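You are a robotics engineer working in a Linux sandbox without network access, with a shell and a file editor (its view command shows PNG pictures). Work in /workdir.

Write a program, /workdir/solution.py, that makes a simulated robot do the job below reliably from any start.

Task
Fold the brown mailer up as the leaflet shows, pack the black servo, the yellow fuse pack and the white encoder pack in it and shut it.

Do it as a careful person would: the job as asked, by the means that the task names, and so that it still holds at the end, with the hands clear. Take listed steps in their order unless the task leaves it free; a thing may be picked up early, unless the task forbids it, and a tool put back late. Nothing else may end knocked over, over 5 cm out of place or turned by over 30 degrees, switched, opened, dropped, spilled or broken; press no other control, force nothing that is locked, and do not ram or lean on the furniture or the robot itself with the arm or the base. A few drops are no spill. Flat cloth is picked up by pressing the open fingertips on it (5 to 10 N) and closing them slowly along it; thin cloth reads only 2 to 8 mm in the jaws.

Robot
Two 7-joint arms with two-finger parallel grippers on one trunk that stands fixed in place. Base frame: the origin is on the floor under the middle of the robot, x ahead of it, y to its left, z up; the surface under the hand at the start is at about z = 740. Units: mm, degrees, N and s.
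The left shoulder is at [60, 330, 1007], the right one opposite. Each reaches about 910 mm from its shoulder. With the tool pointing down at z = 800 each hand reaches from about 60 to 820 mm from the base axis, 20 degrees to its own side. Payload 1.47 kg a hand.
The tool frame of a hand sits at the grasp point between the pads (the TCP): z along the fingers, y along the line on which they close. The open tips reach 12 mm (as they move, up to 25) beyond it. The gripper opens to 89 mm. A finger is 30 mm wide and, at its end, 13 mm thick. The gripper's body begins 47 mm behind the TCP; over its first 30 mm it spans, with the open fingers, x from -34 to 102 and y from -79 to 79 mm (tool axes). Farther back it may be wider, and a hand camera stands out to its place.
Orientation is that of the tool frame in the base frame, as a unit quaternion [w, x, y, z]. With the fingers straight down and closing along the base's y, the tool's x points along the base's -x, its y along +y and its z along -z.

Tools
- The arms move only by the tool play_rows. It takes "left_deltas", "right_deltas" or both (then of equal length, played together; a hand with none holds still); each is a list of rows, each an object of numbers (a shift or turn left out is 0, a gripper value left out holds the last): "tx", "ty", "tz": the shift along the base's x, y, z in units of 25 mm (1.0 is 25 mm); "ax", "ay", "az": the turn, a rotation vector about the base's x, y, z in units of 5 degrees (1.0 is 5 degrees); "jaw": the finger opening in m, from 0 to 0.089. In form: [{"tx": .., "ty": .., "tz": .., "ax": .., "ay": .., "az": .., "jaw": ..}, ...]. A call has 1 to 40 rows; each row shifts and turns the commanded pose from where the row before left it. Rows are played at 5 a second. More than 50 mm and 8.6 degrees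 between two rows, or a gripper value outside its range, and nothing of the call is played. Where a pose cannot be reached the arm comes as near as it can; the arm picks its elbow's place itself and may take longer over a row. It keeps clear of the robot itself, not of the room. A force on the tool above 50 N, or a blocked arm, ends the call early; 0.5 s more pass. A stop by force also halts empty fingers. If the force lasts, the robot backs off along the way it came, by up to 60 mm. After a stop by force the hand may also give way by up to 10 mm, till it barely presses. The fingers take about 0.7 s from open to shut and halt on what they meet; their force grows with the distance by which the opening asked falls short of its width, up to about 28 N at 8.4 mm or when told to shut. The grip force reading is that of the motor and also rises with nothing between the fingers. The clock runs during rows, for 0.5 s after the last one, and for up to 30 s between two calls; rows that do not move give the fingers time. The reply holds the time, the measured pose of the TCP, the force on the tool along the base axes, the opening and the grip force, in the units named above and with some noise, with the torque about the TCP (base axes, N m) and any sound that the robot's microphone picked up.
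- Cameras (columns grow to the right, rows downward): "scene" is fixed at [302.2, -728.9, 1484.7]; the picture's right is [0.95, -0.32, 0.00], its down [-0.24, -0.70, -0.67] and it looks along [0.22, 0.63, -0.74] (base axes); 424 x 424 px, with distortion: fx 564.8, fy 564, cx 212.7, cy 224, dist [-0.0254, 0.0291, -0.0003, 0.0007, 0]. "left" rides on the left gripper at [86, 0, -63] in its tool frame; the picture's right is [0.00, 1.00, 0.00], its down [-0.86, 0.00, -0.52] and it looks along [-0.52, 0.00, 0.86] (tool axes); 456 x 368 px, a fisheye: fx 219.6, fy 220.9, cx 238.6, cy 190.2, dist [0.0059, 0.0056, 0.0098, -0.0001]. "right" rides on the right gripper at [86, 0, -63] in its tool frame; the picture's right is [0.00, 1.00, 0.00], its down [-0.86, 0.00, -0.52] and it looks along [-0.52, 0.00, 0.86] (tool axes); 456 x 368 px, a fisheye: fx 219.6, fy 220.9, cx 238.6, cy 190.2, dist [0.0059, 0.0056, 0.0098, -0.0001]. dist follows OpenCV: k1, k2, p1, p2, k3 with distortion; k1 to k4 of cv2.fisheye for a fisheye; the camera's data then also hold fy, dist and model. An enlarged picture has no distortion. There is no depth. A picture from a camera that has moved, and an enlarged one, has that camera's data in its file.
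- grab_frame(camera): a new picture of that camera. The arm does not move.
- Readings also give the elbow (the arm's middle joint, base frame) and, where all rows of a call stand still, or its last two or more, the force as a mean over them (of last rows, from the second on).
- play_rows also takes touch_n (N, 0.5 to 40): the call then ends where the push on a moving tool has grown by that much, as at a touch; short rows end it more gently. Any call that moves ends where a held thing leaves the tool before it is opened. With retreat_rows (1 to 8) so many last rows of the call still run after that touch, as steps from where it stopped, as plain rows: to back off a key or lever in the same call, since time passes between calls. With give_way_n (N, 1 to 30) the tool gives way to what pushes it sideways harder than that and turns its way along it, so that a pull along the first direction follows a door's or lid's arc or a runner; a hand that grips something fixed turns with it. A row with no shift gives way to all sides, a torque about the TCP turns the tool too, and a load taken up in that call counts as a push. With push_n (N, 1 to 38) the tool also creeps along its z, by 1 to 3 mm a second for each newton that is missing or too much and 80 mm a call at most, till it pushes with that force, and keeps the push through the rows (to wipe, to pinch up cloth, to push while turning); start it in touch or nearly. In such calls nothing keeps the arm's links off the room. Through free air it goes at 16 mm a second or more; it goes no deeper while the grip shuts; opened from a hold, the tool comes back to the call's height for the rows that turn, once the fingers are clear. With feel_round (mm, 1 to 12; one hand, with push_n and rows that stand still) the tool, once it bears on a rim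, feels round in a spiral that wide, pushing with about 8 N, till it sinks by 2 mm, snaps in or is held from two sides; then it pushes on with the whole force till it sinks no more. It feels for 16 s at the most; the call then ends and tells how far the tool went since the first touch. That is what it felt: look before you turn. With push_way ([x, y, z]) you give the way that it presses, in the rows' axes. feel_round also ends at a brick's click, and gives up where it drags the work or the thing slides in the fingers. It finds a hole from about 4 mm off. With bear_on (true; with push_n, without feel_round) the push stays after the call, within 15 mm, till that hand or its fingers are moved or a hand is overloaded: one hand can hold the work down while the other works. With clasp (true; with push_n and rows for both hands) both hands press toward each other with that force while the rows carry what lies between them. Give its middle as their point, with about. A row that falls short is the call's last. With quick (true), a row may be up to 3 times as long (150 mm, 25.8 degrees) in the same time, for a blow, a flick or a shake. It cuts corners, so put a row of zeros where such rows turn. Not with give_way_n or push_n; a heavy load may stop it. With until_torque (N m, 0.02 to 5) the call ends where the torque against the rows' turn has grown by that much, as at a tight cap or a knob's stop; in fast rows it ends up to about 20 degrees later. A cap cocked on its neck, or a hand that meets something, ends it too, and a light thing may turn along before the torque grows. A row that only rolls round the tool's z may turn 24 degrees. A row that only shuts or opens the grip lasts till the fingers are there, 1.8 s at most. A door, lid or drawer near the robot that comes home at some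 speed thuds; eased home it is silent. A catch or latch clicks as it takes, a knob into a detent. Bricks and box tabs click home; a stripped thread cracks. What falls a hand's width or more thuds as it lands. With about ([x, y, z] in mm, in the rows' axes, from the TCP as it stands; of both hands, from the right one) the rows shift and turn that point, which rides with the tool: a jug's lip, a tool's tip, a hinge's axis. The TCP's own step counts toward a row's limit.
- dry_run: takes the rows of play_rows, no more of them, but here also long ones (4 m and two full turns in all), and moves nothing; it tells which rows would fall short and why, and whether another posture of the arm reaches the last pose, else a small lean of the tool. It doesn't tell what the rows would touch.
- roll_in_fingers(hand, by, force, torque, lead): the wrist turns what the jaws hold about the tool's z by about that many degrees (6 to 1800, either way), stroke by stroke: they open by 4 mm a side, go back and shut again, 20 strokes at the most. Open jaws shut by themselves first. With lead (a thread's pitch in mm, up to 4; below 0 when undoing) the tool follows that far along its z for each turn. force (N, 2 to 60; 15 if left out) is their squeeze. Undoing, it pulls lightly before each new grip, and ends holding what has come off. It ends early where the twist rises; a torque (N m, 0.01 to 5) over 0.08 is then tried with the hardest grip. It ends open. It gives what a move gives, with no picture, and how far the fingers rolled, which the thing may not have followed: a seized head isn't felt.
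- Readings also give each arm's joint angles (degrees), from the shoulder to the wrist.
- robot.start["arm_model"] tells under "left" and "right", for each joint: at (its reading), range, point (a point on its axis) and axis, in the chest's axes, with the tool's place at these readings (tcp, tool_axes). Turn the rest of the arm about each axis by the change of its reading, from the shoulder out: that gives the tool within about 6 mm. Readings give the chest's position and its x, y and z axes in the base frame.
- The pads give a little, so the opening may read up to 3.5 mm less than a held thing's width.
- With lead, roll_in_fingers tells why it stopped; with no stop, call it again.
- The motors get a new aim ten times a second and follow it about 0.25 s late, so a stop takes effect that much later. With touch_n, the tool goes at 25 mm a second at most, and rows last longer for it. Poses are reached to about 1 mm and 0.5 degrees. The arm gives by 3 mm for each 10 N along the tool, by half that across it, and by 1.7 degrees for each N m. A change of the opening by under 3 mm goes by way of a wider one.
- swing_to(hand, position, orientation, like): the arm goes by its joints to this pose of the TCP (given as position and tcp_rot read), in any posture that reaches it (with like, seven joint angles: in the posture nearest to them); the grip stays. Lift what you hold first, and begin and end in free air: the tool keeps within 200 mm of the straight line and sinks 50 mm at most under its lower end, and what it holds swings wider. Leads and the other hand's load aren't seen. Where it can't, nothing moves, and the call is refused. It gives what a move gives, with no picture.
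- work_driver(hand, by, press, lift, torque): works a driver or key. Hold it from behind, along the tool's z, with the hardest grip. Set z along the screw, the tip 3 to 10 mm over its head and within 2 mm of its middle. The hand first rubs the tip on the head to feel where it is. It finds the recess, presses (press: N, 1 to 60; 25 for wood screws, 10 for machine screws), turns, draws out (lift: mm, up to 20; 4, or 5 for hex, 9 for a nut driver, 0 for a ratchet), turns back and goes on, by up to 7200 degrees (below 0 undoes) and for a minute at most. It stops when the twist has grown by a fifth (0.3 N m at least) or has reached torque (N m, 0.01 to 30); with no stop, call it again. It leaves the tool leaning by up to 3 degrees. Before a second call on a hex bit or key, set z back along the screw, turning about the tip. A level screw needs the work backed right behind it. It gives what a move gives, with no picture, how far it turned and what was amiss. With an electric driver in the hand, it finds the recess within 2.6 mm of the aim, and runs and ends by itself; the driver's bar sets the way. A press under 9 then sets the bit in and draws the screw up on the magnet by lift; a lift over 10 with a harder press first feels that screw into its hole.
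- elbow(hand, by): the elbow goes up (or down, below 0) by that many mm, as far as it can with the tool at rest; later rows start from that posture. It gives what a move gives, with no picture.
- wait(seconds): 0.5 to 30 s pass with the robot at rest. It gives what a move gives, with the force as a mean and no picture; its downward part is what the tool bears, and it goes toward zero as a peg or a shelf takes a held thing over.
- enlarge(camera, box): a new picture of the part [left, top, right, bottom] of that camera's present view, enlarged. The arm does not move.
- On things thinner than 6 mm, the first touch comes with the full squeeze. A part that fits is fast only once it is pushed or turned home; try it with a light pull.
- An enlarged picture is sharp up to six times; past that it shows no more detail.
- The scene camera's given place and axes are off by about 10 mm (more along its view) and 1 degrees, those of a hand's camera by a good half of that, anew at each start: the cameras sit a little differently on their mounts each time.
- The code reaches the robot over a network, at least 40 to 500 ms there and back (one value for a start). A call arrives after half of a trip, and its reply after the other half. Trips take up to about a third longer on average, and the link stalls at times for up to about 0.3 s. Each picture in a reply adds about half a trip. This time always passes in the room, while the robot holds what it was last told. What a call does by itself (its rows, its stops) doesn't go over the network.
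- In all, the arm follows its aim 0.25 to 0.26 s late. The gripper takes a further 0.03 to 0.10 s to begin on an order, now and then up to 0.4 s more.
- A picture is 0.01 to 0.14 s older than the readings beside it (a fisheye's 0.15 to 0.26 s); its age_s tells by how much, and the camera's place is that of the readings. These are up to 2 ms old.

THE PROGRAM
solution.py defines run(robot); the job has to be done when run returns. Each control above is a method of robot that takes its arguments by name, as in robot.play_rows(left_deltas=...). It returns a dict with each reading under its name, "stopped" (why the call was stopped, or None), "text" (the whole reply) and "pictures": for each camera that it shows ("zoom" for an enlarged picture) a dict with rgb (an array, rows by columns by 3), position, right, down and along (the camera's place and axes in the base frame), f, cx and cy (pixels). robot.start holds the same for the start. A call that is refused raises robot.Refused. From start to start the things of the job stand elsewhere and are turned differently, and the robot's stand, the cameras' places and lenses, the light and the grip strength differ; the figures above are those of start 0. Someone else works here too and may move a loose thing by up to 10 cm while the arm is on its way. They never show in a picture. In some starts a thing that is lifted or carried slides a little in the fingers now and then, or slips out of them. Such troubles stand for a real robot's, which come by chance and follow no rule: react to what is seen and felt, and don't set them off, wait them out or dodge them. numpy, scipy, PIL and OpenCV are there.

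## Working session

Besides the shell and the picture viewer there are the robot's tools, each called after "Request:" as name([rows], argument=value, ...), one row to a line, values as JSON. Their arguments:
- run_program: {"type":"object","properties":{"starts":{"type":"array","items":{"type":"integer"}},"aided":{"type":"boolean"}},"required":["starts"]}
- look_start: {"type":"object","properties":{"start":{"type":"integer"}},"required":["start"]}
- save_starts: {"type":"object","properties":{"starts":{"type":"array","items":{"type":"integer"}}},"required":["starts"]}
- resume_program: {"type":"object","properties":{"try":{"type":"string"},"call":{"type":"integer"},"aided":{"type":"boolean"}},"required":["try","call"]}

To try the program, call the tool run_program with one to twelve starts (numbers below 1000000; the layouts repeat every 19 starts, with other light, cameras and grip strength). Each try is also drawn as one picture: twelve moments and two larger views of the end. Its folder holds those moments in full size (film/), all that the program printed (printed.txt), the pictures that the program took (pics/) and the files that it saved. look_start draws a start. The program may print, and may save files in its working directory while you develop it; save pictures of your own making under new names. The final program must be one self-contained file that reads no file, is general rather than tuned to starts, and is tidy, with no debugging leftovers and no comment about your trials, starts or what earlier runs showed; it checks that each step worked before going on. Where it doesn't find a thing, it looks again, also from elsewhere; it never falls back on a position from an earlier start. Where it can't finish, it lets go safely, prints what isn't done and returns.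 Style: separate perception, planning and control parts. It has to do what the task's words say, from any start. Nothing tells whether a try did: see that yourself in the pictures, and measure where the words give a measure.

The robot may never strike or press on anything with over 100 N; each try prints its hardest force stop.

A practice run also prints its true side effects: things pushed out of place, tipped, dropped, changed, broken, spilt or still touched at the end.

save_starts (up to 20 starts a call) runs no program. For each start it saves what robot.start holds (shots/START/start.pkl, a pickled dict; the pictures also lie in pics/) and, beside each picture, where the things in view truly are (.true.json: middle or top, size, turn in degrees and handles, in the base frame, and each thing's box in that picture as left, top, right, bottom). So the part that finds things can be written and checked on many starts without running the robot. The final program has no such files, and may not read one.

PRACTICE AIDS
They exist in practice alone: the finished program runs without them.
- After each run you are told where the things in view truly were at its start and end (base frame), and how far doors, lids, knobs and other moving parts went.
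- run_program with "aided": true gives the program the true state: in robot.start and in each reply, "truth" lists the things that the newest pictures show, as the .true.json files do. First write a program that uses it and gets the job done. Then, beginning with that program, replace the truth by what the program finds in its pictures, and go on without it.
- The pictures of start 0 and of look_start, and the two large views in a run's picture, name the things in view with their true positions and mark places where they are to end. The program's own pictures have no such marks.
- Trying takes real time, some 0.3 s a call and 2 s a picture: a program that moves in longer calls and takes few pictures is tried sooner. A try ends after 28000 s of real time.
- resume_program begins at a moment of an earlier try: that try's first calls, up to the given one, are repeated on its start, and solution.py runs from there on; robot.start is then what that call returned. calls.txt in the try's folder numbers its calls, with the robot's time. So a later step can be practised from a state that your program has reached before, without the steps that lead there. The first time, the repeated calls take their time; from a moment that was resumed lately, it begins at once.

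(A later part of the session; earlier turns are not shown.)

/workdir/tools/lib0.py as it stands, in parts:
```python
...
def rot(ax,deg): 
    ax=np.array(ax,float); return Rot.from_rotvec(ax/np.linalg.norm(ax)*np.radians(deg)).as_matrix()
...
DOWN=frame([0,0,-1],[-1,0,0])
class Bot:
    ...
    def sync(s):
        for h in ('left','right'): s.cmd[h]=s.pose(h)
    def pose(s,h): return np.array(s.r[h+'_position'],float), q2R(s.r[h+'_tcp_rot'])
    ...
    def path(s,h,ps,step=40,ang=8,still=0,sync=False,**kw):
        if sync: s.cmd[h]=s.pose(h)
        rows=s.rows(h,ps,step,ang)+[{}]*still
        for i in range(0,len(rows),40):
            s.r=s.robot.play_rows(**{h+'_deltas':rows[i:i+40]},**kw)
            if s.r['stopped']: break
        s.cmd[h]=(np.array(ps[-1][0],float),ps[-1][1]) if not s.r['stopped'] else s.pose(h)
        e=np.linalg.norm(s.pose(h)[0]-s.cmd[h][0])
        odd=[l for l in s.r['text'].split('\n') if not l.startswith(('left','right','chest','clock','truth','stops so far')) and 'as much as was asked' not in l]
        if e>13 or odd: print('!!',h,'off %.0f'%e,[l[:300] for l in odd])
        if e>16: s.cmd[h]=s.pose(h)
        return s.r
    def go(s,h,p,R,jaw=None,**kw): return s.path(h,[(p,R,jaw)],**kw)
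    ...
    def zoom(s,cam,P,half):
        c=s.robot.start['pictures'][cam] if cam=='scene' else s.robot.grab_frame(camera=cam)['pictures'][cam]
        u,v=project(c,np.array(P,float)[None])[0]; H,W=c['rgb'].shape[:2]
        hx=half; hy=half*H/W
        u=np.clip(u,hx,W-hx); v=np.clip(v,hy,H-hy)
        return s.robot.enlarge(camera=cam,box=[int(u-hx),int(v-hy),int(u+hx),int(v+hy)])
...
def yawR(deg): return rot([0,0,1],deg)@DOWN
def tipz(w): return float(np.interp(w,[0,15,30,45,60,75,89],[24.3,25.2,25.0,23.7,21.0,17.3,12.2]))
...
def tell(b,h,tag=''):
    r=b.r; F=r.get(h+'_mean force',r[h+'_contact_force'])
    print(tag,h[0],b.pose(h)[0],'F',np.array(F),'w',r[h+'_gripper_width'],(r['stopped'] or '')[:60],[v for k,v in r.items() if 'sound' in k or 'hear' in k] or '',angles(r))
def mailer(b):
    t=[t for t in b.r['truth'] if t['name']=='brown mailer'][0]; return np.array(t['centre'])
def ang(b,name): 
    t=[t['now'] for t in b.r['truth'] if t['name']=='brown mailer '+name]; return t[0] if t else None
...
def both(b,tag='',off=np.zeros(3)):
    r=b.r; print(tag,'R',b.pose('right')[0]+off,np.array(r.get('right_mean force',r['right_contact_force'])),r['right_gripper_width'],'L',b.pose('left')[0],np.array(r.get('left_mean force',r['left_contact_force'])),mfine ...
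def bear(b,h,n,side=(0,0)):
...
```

```bash
cd /workdir; ls runs; ls runs/*/pics | head -80; cat tools/mont.py tools/rect.py
```

```text
002_start7
003_start9
004_start9
005_start9
006_start9
007_start9
008_start9
009_start9
010_start9
011_start9
012_start9
013_start9
014_start9
015_start9
016_start9
017_start9
018_start9
019_start9
020_start9
runs/002_start7/pics:
000_left.json
000_left.png
000_right.json
000_right.png
000_scene.json
000_scene.png
001_zoom.json
001_zoom.png
002_zoom.json
002_zoom.png
003_zoom.json
003_zoom.png
004_zoom.json
004_zoom.png
005_zoom.json
005_zoom.png
006_zoom.json
006_zoom.png
007_zoom.json
007_zoom.png
008_zoom.json
008_zoom.png
009_zoom.json
009_zoom.png
010_zoom.json
010_zoom.png
011_zoom.json
011_zoom.png
012_zoom.json
012_zoom.png
014_zoom.json
014_zoom.png
015_zoom.json
015_zoom.png

runs/003_start9/pics:
000_left.json
000_left.png
000_right.json
000_right.png
000_scene.json
000_scene.png
008_zoom.json
008_zoom.png
012_zoom.json
012_zoom.png
015_zoom.json
015_zoom.png
018_zoom.json
018_zoom.png
022_zoom.json
022_zoom.png
025_zoom.json
025_zoom.png
029_zoom.json
029_zoom.png
032_zoom.json
032_zoom.png

runs/004_start9/pics:
000_left.json
000_left.png
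000_right.json
000_right.png
000_scene.json
000_scene.png
007_zoom.json
007_zoom.png
009_zoom.json
009_zoom.png
011_zoom.json
011_zoom.png
013_zoom.json
013_zoom.png
014_zoom.json
014_zoom.png
017_zoom.json
017_zoom.png
019_zoom.json
import sys
from PIL import Image, ImageDraw
out=sys.argv[1]; n=int(sys.argv[2]); fs=sys.argv[3:]
ims=[Image.open(f).convert('RGB') for f in fs]
w=max(i.width for i in ims);h=max(i.height for i in ims)
W=Image.new('RGB',(w*n,h*((len(ims)+n-1)//n)))
for i,im in enumerate(ims):
    ImageDraw.Draw(im).text((2,2),fs[i].split('/')[-1],fill=(255,255,0))
    W.paste(im,((i%n)*w,(i//n)*h))
W.save(out)
import sys; sys.path.insert(0,'/workdir/tools')
from lib0 import *
import cv2
from PIL import Image
def loadpic(path):
    c=json.load(open(path.replace('.png','.json'))); c['rgb']=np.array(Image.open(path).convert('RGB')); return c
def rect(c,x0,x1,y0,y1,s=1.0,z=740.):
    xs=np.arange(x1,x0,-1/s); ys=np.arange(y1,y0,-1/s)
    Y,X=np.meshgrid(ys,xs); P=np.stack([X,Y,np.full_like(X,z)],-1).reshape(-1,3)
    uv=project(c,P).reshape(*X.shape,2).astype(np.float32)
    return cv2.remap(c['rgb'],uv[...,0],uv[...,1],cv2.INTER_LINEAR)
```

View /workdir/runs/020_start9/film.png

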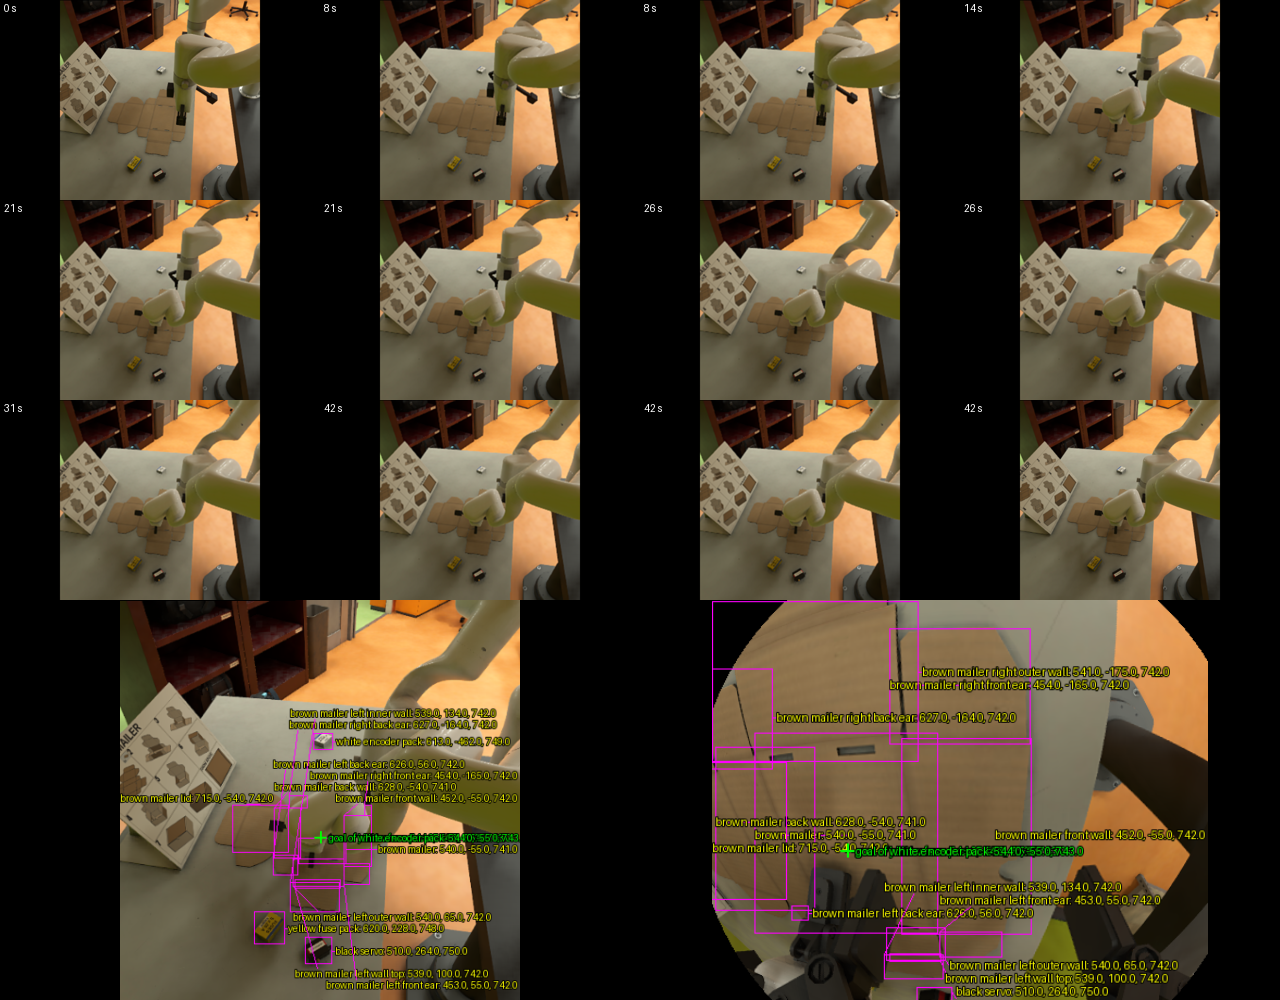

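```bash
cd /workdir; python3 tools/mont.py tmp/a.png 3 runs/003_start9/pics/0{08,12,15,18,22,25}_zoom.png; python3 - <<'E'
import json,numpy as np
for s in range(19):
    T={}
    for c in ('scene','left','right'):
        for t in json.load(open(f'shots/{s}/pics/000_{c}.true.json'))['things']: T[t['name']]=t
    m=T['brown mailer']; a=np.radians(m['yaw']+90); R=np.array([[np.cos(a),np.sin(a)],[-np.sin(a),np.cos(a)]])
    print(s,m['centre'][:2],m['yaw']+90,[(n.split()[1],T[n]['centre'][:2],(R@(np.array(T[n]['centre'][:2])-m['centre'][:2])).round().tolist()) for n in ('black servo','yellow fuse pack','white encoder pack') if n in T], [n for n in T if 'mailer' not in n and n not in ('black servo','yellow fuse pack','white encoder pack')])
E
```

```text
0 [356.0, -134.0] 0.0 [('servo', [473.0, 146.0], [117.0, 280.0]), ('fuse', [428.0, 229.0], [72.0, 363.0]), ('encoder', [274.0, -335.0], [-82.0, -201.0])] []
1 [542.0, -58.0] 30.0 [('servo', [568.0, 365.0], [234.0, 353.0]), ('fuse', [611.0, 239.0], [208.0, 223.0]), ('encoder', [464.0, -270.0], [-174.0, -145.0])] []
2 [370.0, 71.0] -5.0 [('servo', [630.0, 319.0], [237.0, 270.0]), ('fuse', [548.0, 302.0], [157.0, 246.0]), ('encoder', [505.0, -306.0], [167.0, -364.0])] []
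3 [464.0, -23.0] -31.0 [('servo', [431.0, 192.0], [-139.0, 167.0]), ('fuse', [533.0, 248.0], [-80.0, 268.0]), ('encoder', [472.0, -480.0], [242.0, -388.0])] []
4 [559.0, -42.0] -34.0 [('servo', [548.0, 271.0], [-184.0, 253.0]), ('fuse', [459.0, 298.0], [-273.0, 226.0]), ('encoder', [555.0, -302.0], [142.0, -218.0])] []
5 [486.0, -107.0] 13.0 [('servo', [406.0, 130.0], [-25.0, 249.0]), ('fuse', [581.0, 128.0], [145.0, 208.0]), ('encoder', [612.0, -467.0], [42.0, -379.0])] []
6 [514.0, -12.0] -11.0 [('servo', [710.0, 186.0], [155.0, 232.0]), ('fuse', [465.0, 246.0], [-97.0, 244.0]), ('encoder', [621.0, -316.0], [163.0, -278.0])] []
7 [554.0, -49.0] -12.0 [('servo', [540.0, 223.0], [-70.0, 263.0]), ('fuse', [662.0, 222.0], [49.0, 288.0]), ('encoder', [507.0, -340.0], [15.0, -294.0])] []
8 [518.0, -137.0] 25.0 [('servo', [680.0, 66.0], [233.0, 116.0]), ('fuse', [745.0, 184.0], [341.0, 195.0]), ('encoder', [541.0, -477.0], [-123.0, -318.0])] []
9 [539.0, -54.0] 0.0 [('servo', [510.0, 264.0], [-29.0, 318.0]), ('fuse', [620.0, 228.0], [81.0, 282.0]), ('encoder', [613.0, -462.0], [74.0, -408.0])] []
10 [439.0, -20.0] -33.0 [('servo', [621.0, 246.0], [8.0, 322.0]), ('fuse', [558.0, 401.0], [-129.0, 418.0]), ('encoder', [457.0, -241.0], [135.0, -176.0])] []
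11 [412.0, -31.0] -7.0 [('servo', [370.0, 215.0], [-72.0, 239.0]), ('fuse', [469.0, 246.0], [23.0, 282.0]), ('encoder', [479.0, -317.0], [101.0, -276.0])] []
12 [560.0, -87.0] 26.0 [('servo', [602.0, 128.0], [132.0, 175.0]), ('fuse', [512.0, 193.0], [80.0, 273.0]), ('encoder', [553.0, -337.0], [-116.0, -222.0])] []
13 [391.0, 11.0] -10.0 [('servo', [578.0, 263.0], [140.0, 281.0]), ('fuse', [431.0, 362.0], [-22.0, 353.0]), ('encoder', [469.0, -353.0], [140.0, -345.0])] []
14 [421.0, -145.0] 19.0 [('servo', [416.0, 158.0], [94.0, 288.0]), ('fuse', [335.0, 174.0], [23.0, 330.0]), ('encoder', [438.0, -420.0], [-73.0, -266.0])] []
15 [501.0, -184.0] 29.0 [('servo', [593.0, 147.0], [241.0, 245.0]), ('fuse', [769.0, 83.0], [364.0, 104.0]), ('encoder', [490.0, -406.0], [-117.0, -189.0])] []
16 [470.0, -2.0] 17.0 [('servo', [423.0, 255.0], [30.0, 260.0]), ('fuse', [505.0, 242.0], [105.0, 223.0]), ('encoder', [513.0, -372.0], [-67.0, -366.0])] []
17 [549.0, 28.0] 15.0 [('servo', [609.0, 293.0], [127.0, 240.0]), ('fuse', [627.0, 204.0], [121.0, 150.0]), ('encoder', [585.0, -264.0], [-41.0, -291.0])] []
18 [527.0, -149.0] -37.0 [('servo', [447.0, 171.0], [-256.0, 207.0]), ('fuse', [659.0, 92.0], [-40.0, 272.0]), ('encoder', [472.0, -446.0], [135.0, -270.0])] []
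```

View /workdir/tmp/a.png

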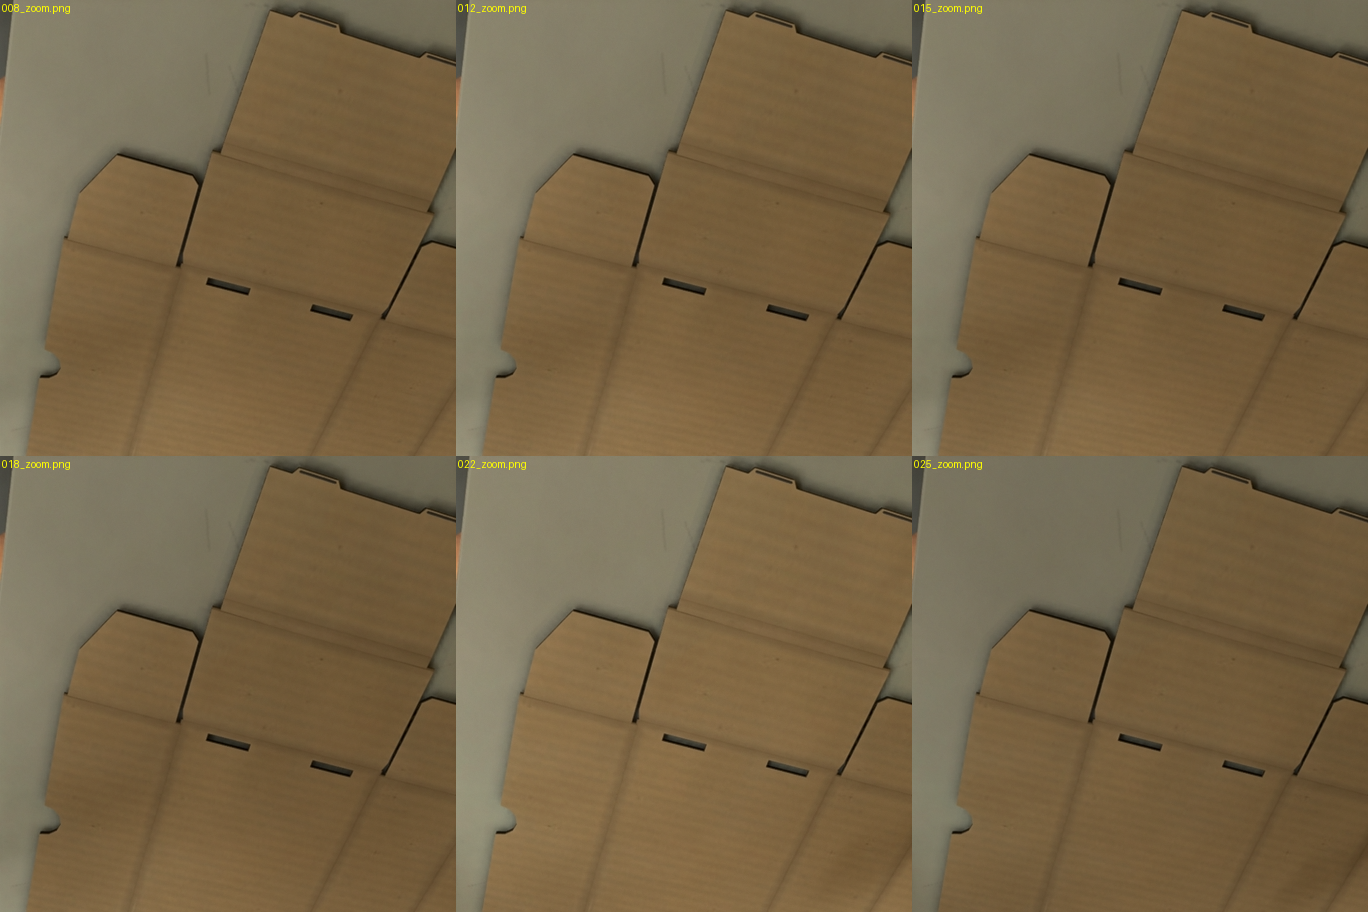

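```bash
cd /workdir; python3 tools/mont.py tmp/a.png 5 runs/002_start7/pics/0*_zoom.png; python3 -c "
from PIL import Image
i=Image.open('/workdir/tmp/a.png'); print(i.size); i.resize((i.width*2//3,i.height*2//3)).save('/workdir/tmp/a.png')"; for d in runs/0*; do echo $d $(ls $d/pics | grep -c png); done
```

```text
(2120, 1272)
runs/002_start7 17
runs/003_start9 11
runs/004_start9 13
runs/005_start9 5
runs/006_start9 5
runs/007_start9 5
runs/008_start9 11
runs/009_start9 4
runs/010_start9 4
runs/011_start9 3
runs/012_start9 4
runs/013_start9 4
runs/014_start9 4
runs/015_start9 4
runs/016_start9 4
runs/017_start9 4
runs/018_start9 3
runs/019_start9 4
runs/020_start9 4
```

View /workdir/tmp/a.png

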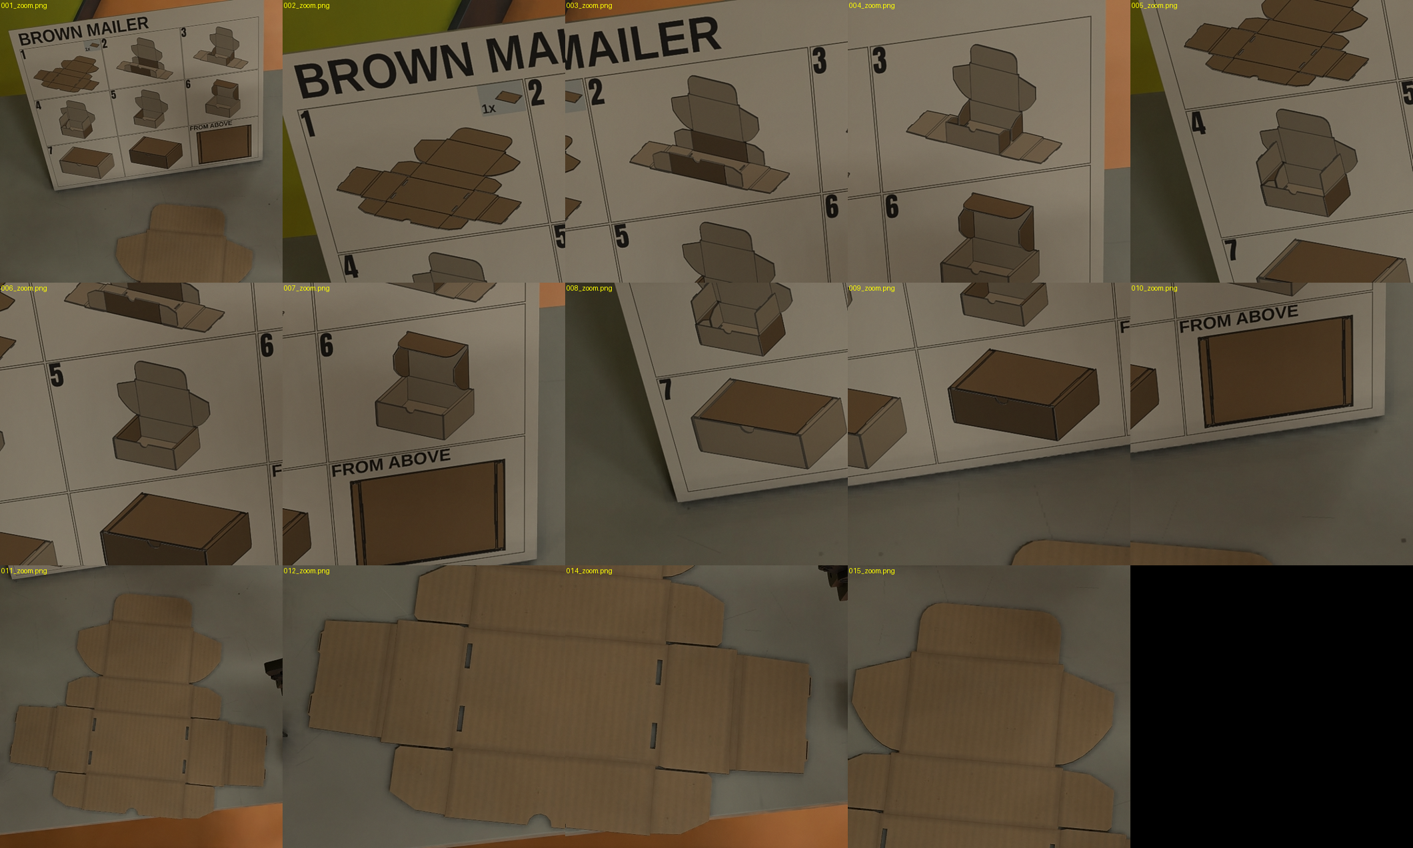

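```bash
cd /workdir; python3 tools/mont.py tmp/a.png 4 $(ls runs/008_start9/pics/*.png | grep -v 000_); python3 -c "
from PIL import Image
i=Image.open('/workdir/tmp/a.png'); print(i.size); i.resize((i.width*3//4,i.height*3//4)).save('/workdir/tmp/a.png')"; python3 - <<'E'
import pickle,json
s=pickle.load(open('/workdir/shots/9/start.pkl','rb'))
print(s.keys())
print(json.dumps(s['arm_model'])[:2500])
E
```

```text
(1824, 912)
dict_keys(['stopped', 'text', 'clock', 'left_position', 'left_tcp_rot', 'left_contact_force', 'left_wrist_torque', 'left_gripper_width', 'left_grasp_force', 'left_joint angles', 'left_elbow', 'right_position', 'right_tcp_rot', 'right_contact_force', 'right_wrist_torque', 'right_gripper_width', 'right_grasp_force', 'right_joint angles', 'right_elbow', 'chest position', 'chest axes', 'pictures', 'arm_model'])
{"left": {"at": [40.36, -7.3, -11.85, 121.04, -1.64, 66.11, -150.75], "range": [[-175.0, 175.0], [-116.0, 118.0], [-175.0, 175.0], [-3.0, 181.0], [-175.0, 175.0], [-95.0, 178.0], [-175.0, 175.0]], "point": [[60.0, 330.0, 0.0], [60.0, 330.0, 0.0], [31.6, 354.1, 290.6], [77.4, 329.3, 297.2], [379.1, 162.9, 229.3], [379.1, 162.9, 229.3], [445.4, 125.7, 132.3]], "axis": [[0.0, 0.0, -1.0], [0.6475, 0.762, 0.0], [0.0968, -0.0823, -0.9919], [0.4785, 0.8777, -0.0261], [-0.7977, 0.4469, 0.4049], [0.4888, 0.8724, 0.0001], [-0.0001, 0.0, 1.0]], "slides": [false, false, false, false, false, false, false], "tcp": [445.4, 125.7, -17.5], "tool_axes": [[-1.0, 0.0002, -0.0001], [0.0002, 1.0, 0.0], [0.0001, 0.0, -1.0]]}, "right": {"at": [81.55, -27.55, -49.55, 123.54, -21.27, 76.12, -139.23], "range": [[-175.0, 175.0], [-116.0, 118.0], [-175.0, 175.0], [-3.0, 181.0], [-175.0, 175.0], [-95.0, 178.0], [-175.0, 175.0]], "point": [[60.0, -330.0, 0.0], [60.0, -330.0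, 0.0], [40.1, -464.0, 259.8], [84.1, -440.0, 275.5], [367.4, -232.9, 263.5], [367.4, -232.9, 263.5], [424.9, -183.3, 166.5]], "axis": [[0.0, 0.0, 1.0], [-0.9892, 0.1469, 0.0], [-0.0679, -0.4575, 0.8866], [-0.5427, 0.7627, 0.3519], [0.7353, 0.6339, -0.2398], [-0.653, 0.7574, -0.0002], [0.0001, -0.0001, -1.0]], "slides": [false, false, false, false, false, false, false], "tcp": [425.0, -183.3, 16.7], "tool_axes": [[-1.0, 0.0001, -0.0001], [0.0001, 1.0, -0.0001], [0.0001, -0.0001, -1.0]]}}
```

View /workdir/tmp/a.png

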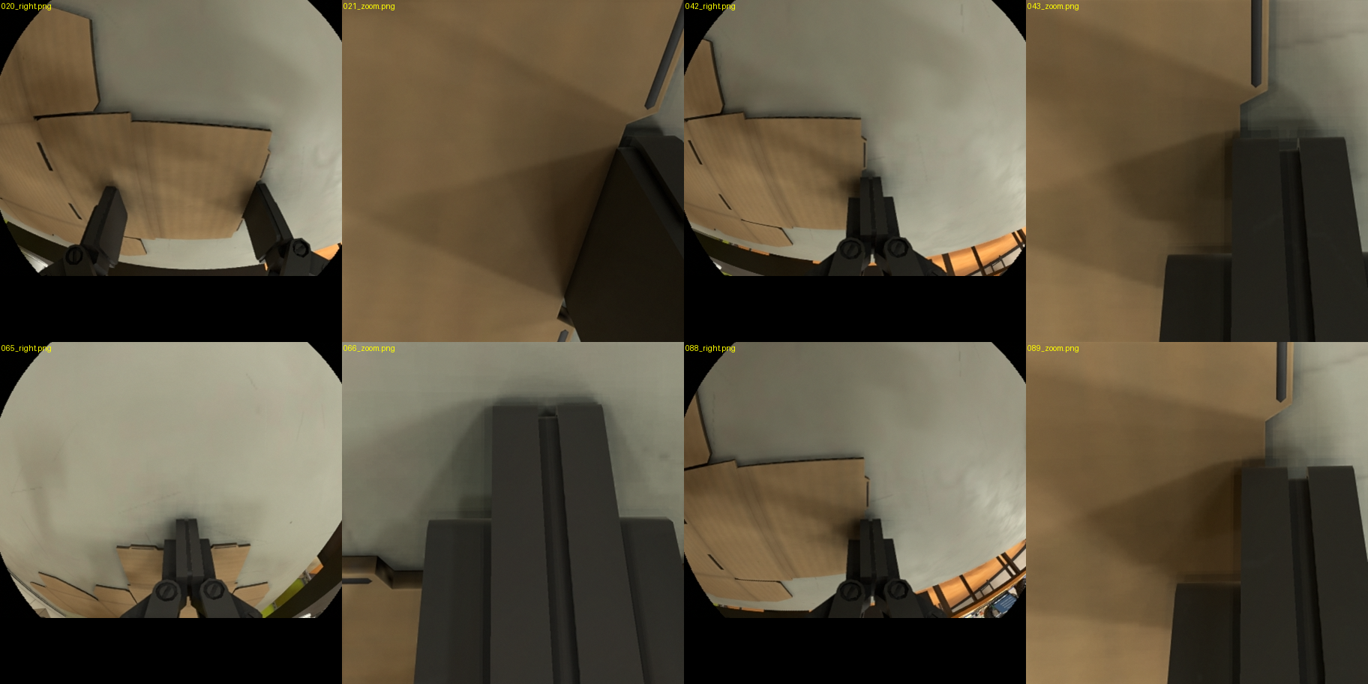

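```bash
cd /workdir; cat > tmp/e.py <<'E'
def run(robot):
    b=Bot(robot)
    # gripper portraits
    RL=rot([1,0,0],-45)@yawR(90)
    b.go('left',[450,140,1000],yawR(90),89)
    b.go('left',[450,90,950],RL,89)
    for yw,w in [(0,0),(-90,0),(-90,40),(-90,89)]:
        b.go('right',[450,-150,900],yawR(yw),w,still=4)
        b.zoom('left',np.array([450,-150,960.]),100)
    b.go('right',[400,-250,900],DOWN,40)
    b.go('left',[550,0,900],yawR(180),70)
    m=mailer(b); robot.grab_frame(camera='left')
    P=np.array([m[0]+25,m[1],743+tipz(70)])
    b.go('left',P+[0,0,12],yawR(180))
    b.go('left',P-[0,0,8],yawR(180),step=3,touch_n=3); tell(b,'left','touch')
    b.r=robot.play_rows(left_deltas=[{}]*5+[dict(tx=-84/25/12,ty=0/25/12)]*12+[{}]*2,push_n=12,push_way=[0,0,-1]); b.sync(); tell(b,'left','drag')
    bear(b,'left',25)
    m=mailer(b); hx=m[0]-56; y=m[1]
    R=rot([0,1,0],-30)@DOWN; off=R@np.array([-15,0,tipz(40)])
    z=R[:,2]
    def pt(a,r): a=np.radians(a); return np.array([hx-r*np.cos(a)-1.5*np.sin(a),y,741.4+r*np.sin(a)-1.5*np.cos(a)])
    def tip(a): return pt(a,63)+z*14 if a<60 else pt(a,49)
    b.go('right',tip(0)+[-25,0,40]-off,R)
    b.go('right',tip(0)+[-25,0,0]-off,R)
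    b.go('right',tip(0)+[-3,0,-3]-off,R); both(b,'under',off)
    for A in (30,50,70,90,110,125):
        a0=ang(b,'front wall')
        b.path('right',[(tip(a)-off,R) for a in np.linspace(a0,A,10)],step=8,still=4); both(b,A,off)
        b.path('right',[(tip(a)-off,R) for a in np.linspace(A,max(0,A-45),6)],step=15,still=2); tell(b,'right','rel')
        b.r=robot.wait(seconds=10); tell(b,'right','10s')
E
cat tools/lib0.py tmp/e.py > solution.py
```

```text
(no output)
```

Request:
run_program(starts=[9], aided=true)

```text
start 9: the program ran to its end; ended at 132 s after 43 calls; force stops 0; side effects: mailer is still touched; mailer front is still touched; picture: runs/021_start9/film.png
truly, at the start (base frame, mm): brown mailer middle [539.0, -54.0, 741.0], turned -90.0 degrees; black servo middle [510.0, 264.0, 750.0], turned 41.0 degrees; brown mailer inside top [543.0, -54.0, 743.0], turned -90.0 degrees; yellow fuse pack middle [620.0, 228.0, 748.0], turned 67.0 degrees; white encoder pack middle [613.0, -462.0, 749.0], turned -114.0 degrees; brown mailer left front ear middle [452.0, 56.0, 741.0], turned to -0.0 degrees (shut 90.0, open 0.0); brown mailer left inner wall middle [538.0, 135.0, 741.0], turned to 0.0 degrees (shut 90.0, open 0.0); brown mailer left wall top middle [538.0, 101.0, 741.0], turned to 0.0 degrees (shut 90.0, open 0.0); brown mailer left outer wall middle [538.0, 66.0, 741.0], turned to -0.0 degrees (shut 90.0, open 0.0); brown mailer right front ear middle [453.0, -164.0, 741.0], turned to -0.0 degrees (shut 90.0, open 0.0); brown mailer right outer wall middle [539.0, -174.0, 741.0], turned to -0.0 degrees (shut 90.0, open 0.0); brown mailer right wall top middle [539.0, -209.0, 741.0], turned to 0.0 degrees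 (shut 90.0, open 0.0); brown mailer front wall middle [451.0, -54.0, 741.0], turned to 0.0 degrees (shut 90.0, open 0.0); brown mailer right inner wall middle [540.0, -243.0, 741.0], turned to 0.0 degrees (shut 90.0, open 0.0); brown mailer left back ear middle [625.0, 57.0, 741.0], turned to 0.0 degrees (shut 90.0, open 0.0); brown mailer right back ear middle [626.0, -163.0, 741.0], turned to 0.0 degrees (shut 90.0, open 0.0)
truly, at the end (base frame, mm): brown mailer middle [469.0, -58.0, 741.0], turned -90.0 degrees; black servo middle [510.0, 264.0, 750.0], turned 41.0 degrees; brown mailer inside top [473.0, -58.0, 743.0], turned -90.0 degrees; yellow fuse pack middle [620.0, 228.0, 748.0], turned 67.0 degrees; white encoder pack middle [613.0, -462.0, 749.0], turned -114.0 degrees; brown mailer front wall middle [403.0, -58.0, 771.0], turned to 70.8 degrees (shut 90.0, open 0.0); brown mailer back wall middle [558.0, -58.0, 741.0], turned to 0.0 degrees (shut 90.0, open 0.0); brown mailer left front ear middle [403.0, 52.0, 770.0], turned to 0.4 degrees (shut 90.0, open 0.0); brown mailer left outer wall middle [469.0, 62.0, 742.0], turned to 0.0 degrees (shut 90.0, open 0.0); brown mailer right front ear middle [403.0, -168.0, 770.0], turned to 0.3 degrees (shut 90.0, open 0.0); brown mailer right outer wall middle [470.0, -178.0, 742.0], turned to 0.1 degrees (shut 90.0, open 0.0); brown mailer left back ear middle [556.0, 52.0, 742.0], turned to 0.4 degrees (shut 90.0, open 0.0); brown mailer right back ear middle [556.0, -168.0, 742.0], turned to 0.3 degrees (shut 90.0, open 0.0); brown mailer left wall top middle [469.0, 97.0, 742.0], turned to -0.0 degrees (shut 90.0, open 0.0); brown mailer right wall top middle [470.0, -213.0, 742.0], turned to -0.1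 degrees (shut 90.0, open 0.0); brown mailer lid middle [644.0, -57.0, 742.0], turned to -0.0 degrees (shut 90.0, open 0.0)
truly, parts that move: brown mailer left front ear turns from 90 (shut) to 0 (open) degrees: -0 at the start, -0 to 0.4 on the way, 0.4 at the end; brown mailer left inner wall turns from 90 (shut) to 0 (open) degrees: 0 at the start, 0 to 0 on the way, 0 at the end; brown mailer left wall top turns from 90 (shut) to 0 (open) degrees: 0 at the start, 0 to 0 on the way, -0 at the end; brown mailer left outer wall turns from 90 (shut) to 0 (open) degrees: -0 at the start, -0 to -0 on the way, 0 at the end; brown mailer right front ear turns from 90 (shut) to 0 (open) degrees: -0 at the start, -0 to 0.3 on the way, 0.3 at the end; brown mailer right outer wall turns from 90 (shut) to 0 (open) degrees: -0 at the start, -0 to 0.2 on the way, 0.1 at the end; brown mailer right wall top turns from 90 (shut) to 0 (open) degrees: 0 at the start, -0.1 to 0 on the way, -0.1 at the end; brown mailer front wall turns from 90 (shut) to 0 (open) degrees: 0 at the start, 0 to 71 on the way, 70.8 at the end
touch l [565.2 -54.6 761.7] F [-0.1 -0.8 -0.1] w 70.1 stopped in row 7 (left hand): the force on the tool changed   M539,-54,741/-90.0/0
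drag l [485.2 -55.6 757.5] F [ 2.9  0.2 12.1] w 71.1   M468,-56,741/-90.0/0
   bear [0. 0.] [-2.2  2.3 21.9] [485.5 -60.8 752.6]
   bear [-1.1  1.2] [ 0.4  0.9 13.2] [482.8 -55.1 728.8]
under R [352.7 -55.3 725.4] [ 0.5 -0.4  1.2] 39.8 L [483.  -55.4 728.2] [-4.7  4.5 23.7] [-71.2  -2.5] M468,-56,741/-90.0/0
30 R [361.2 -55.9 758.2] [-3.  -0.5 -2.9] 39.8 L [483.4 -55.6 728.3] [-3.7  4.2 23.1] [-70.   -3.1] M468,-57,741/-90.0/0 fw=27
rel r [329.8 -55.4 741.4] F [ 0.2 -0.2  0.4] w 39.8   M468,-57,741/-90.0/0 fw=11
10s r [329.7 -55.4 741.4] F [ 0.1  0.  -0.1] w 39.8   M468,-57,741/-90.0/0 fw=11
50 R [374.4 -55.7 777. ] [-4.4  0.6 -0.2] 39.8 L [483.9 -56.  728.2] [-2.5  3.4 24.2] [-68.5  -3.3] M468,-57,741/-90.0/0 fw=48
rel r [330.5 -55.8 747.3] F [0.1 0.2 0. ] w 39.8   M468,-57,741/-90.0/0 fw=22
10s r [330.5 -55.8 747.3] F [0.1 0.  0.1] w 39.8   M469,-57,741/-90.0/0 fw=22
70 R [390.6 -55.5 786.8] [-3.8  0.1 -0.3] 39.8 L [484.2 -56.1 728.3] [-2.   2.7 24. ] [-66.7  -3.5] M469,-57,741/-90.0/0 fw=66
rel r [334.9 -55.6 768.9] F [ 0.2 -0.2  0.2] w 39.8   M469,-57,741/-90.0/0 fw=32
10s r [334.9 -55.6 769. ] F [ 0.1  0.1 -0.1] w 39.8   M469,-57,741/-90.0/0 fw=32
!! right off 15 []
90 R [394.9 -55.5 788. ] [-3.6 -1.6  0.6] 39.8 L [484.3 -56.3 728.3] [-1.7  2.2 22.5] [-65.9  -3.5] M469,-57,741/-90.0/0 fw=71
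!! right off 15 []
rel r [332.9 -55.3 784.3] F [ 0.5 -0.1  0. ] w 39.8   M469,-57,741/-90.0/0 fw=35
10s r [333.  -55.3 784.3] F [-0.1 -0.   0. ] w 39.8   M469,-57,741/-90.0/0 fw=35
!! right off 32 []
110 R [394.4 -54.8 788.4] [-4.3  0.8  1.2] 39.8 L [484.5 -56.4 728.2] [-3.4  2.1 25.8] [-65.9  -3.6] M469,-57,741/-90.0/0 fw=71
rel r [369.4 -54.9 801.7] F [-3.9  0.6  0.5] w 39.8   M469,-57,741/-90.0/0 fw=71
10s r [369.7 -55.1 801.6] F [-3.5  0.7  0.6] w 39.8   M469,-58,741/-90.0/0 fw=71
!! right off 44 []
125 R [394.8 -55.1 788.2] [-2.3  1.   0.7] 39.8 L [484.7 -56.6 728.1] [-2.4  2.4 25.3] [-65.7  -4. ] M469,-58,741/-90.0/0 fw=71
rel r [369.7 -55.1 801.6] F [-3.   0.8  1. ] w 39.8   M469,-58,741/-90.0/0 fw=71
10s r [370.2 -55.4 801.5] F [-3.   0.5  0.6] w 39.8   M469,-58,741/-90.0/0 fw=71
```

```bash
cd /workdir; d=runs/021_start9; ls $d/film; python3 tools/mont.py tmp/a.png 4 $(ls $d/pics/*zoom.png)
```

```text
00_0s.png
01_7s.png
02_19s.png
03_24s.png
04_39s.png
05_45s.png
06_63s.png
07_74s.png
08_90s.png
09_106s.png
10_132s.png
11_132s.png
```

View /workdir/tmp/a.png

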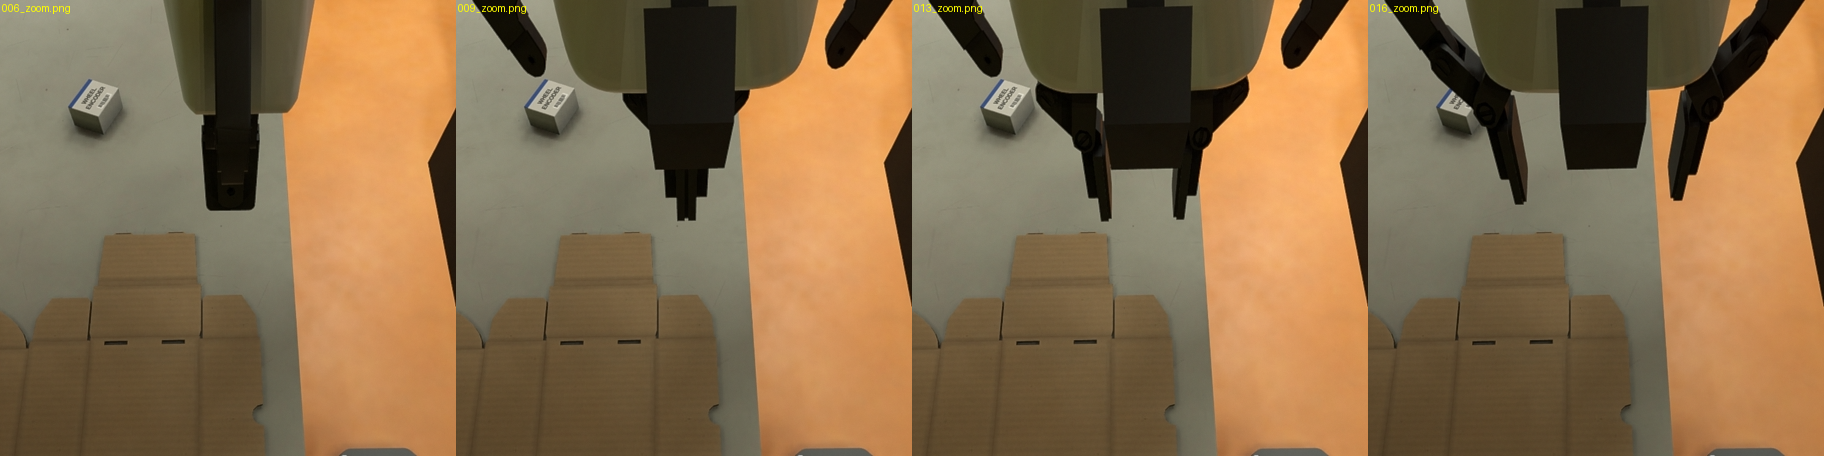

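View /workdir/runs/021_start9/film.png

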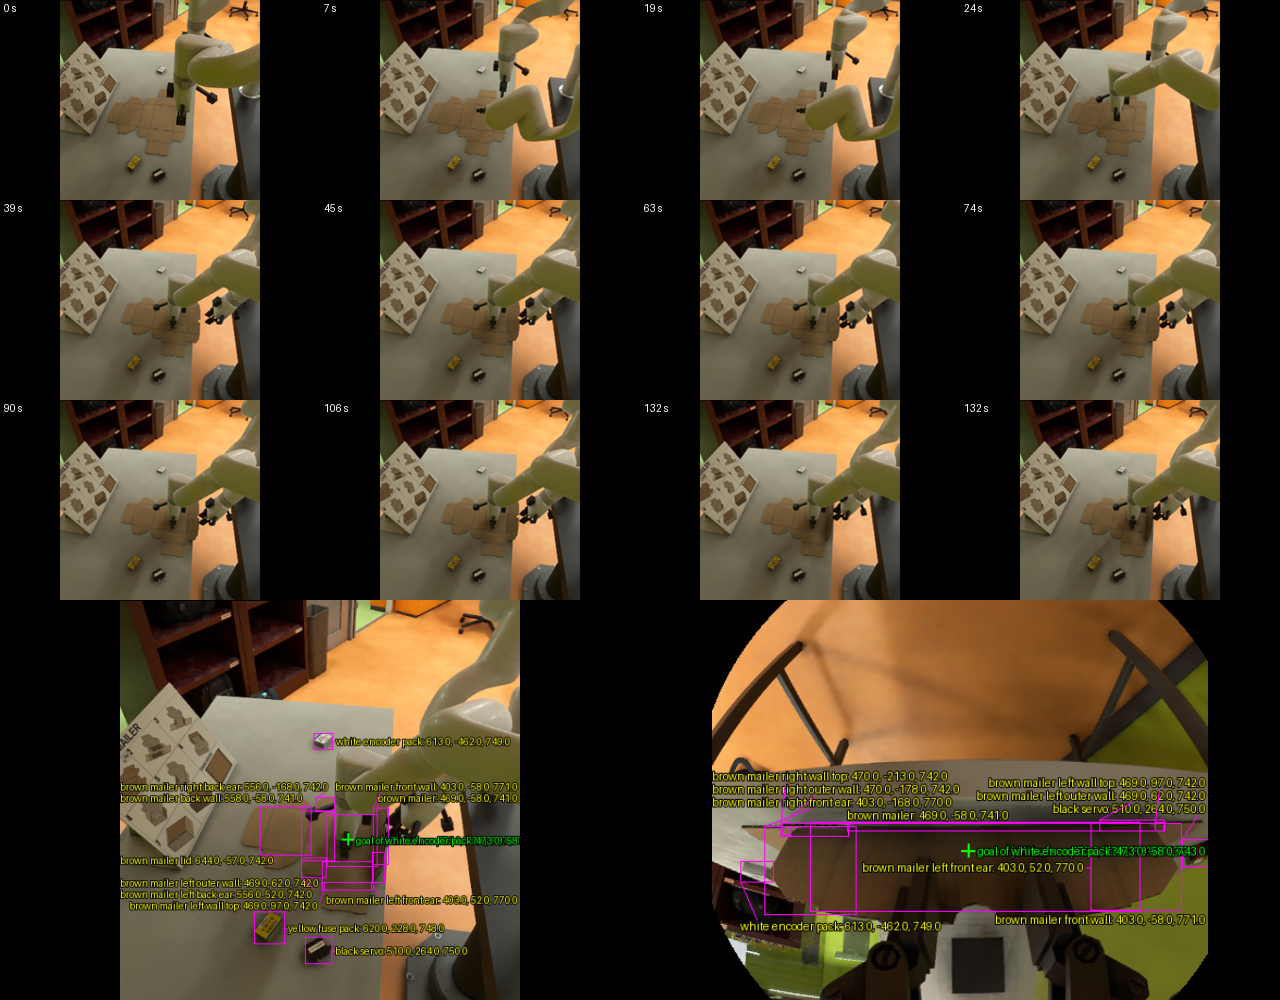

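```bash
cd /workdir; sed -i "s/ and 'as much as was asked' not in l\]/ and 'as much as was asked' not in l]\n        if e>13: odd=[l for l in s.r['text'].split('\\\\n') if not l.startswith(('left_','right_','chest','clock','truth','stops so far'))]/" tools/lib0.py; grep -n "odd" tools/lib0.py; cat > tmp/e.py <<'E'
def run(robot):
    b=Bot(robot)
    b.go('right',[400,-250,900],DOWN,0)
    b.go('left',[550,0,900],yawR(170),0)
    m=mailer(b); robot.grab_frame(camera='left')
    RL=rot([1,0,0],-30)@yawR(180); off=RL@np.array([0,0,24.3])
    P=np.array([m[0]+25,m[1],743+3.])
    b.go('left',P+[0,0,12]-[0,0,-24],yawR(180))
    b.go('left',P-[0,0,10]-[0,0,-24],yawR(180),step=3,touch_n=3); tell(b,'left','touch')
    b.r=robot.play_rows(left_deltas=[{}]*5+[dict(tx=-80/25/16,ty=0/25/12)]*16+[{}]*2,push_n=8,push_way=[0,0,-1]); b.sync(); tell(b,'left','drag')
    m=mailer(b); P=np.array([m[0]+35,m[1]+35,743+3.])
    b.go('left',b.pose('left')[0]+[0,0,20],yawR(180))
    b.go('left',P+[0,0,12]-off,RL)
    b.go('left',P-[0,0,10]-off,RL,step=3,touch_n=3); tell(b,'left','touch')
    bear(b,'left',25)
    m=mailer(b); hx=m[0]-56; y=m[1]-30
    def Rf(a): return rot([1,0,0],np.interp(a,[30,90],[0,15]))@rot([0,1,0],np.interp(a,[0,90,180],[-30,-25,-5]))@DOWN
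    def pt(a,r): a=np.radians(a); return np.array([hx-r*np.cos(a)-1.5*np.sin(a),y,741.4+r*np.sin(a)-1.5*np.cos(a)])
    def tip(a): 
        R=Rf(a); return (pt(a,63)+R[:,2]*14 if a<60 else pt(a,49))-R@np.array([-15,0,24.3])
    b.go('right',tip(0)+[-25,0,40],Rf(0))
    b.go('right',tip(0)+[-25,0,0],Rf(0))
    b.go('right',tip(0)+[-3,0,-3],Rf(0)); both(b,'under')
    for A in (70,90,110,130,150,170):
        a0=ang(b,'front wall')
        b.path('right',[(tip(a),Rf(a)) for a in np.linspace(a0,A,12)],step=8,still=4); both(b,A)
        b.path('right',[(tip(a),Rf(a)) for a in np.linspace(A,max(0,A*0.35),8)],step=15,still=2); tell(b,'right','rel')
    b.r=robot.wait(seconds=30); tell(b,'right','30s')
E
cat tools/lib0.py tmp/e.py > solution.py
```

```text
44:        odd=[l for l in s.r['text'].split('\n') if not l.startswith(('left','right','chest','clock','truth','stops so far')) and 'as much as was asked' not in l]
45:        if e>13: odd=[l for l in s.r['text'].split('\n') if not l.startswith(('left_','right_','chest','clock','truth','stops so far'))]
46:        if e>13 or odd: print('!!',h,'off %.0f'%e,[l[:300] for l in odd])
```

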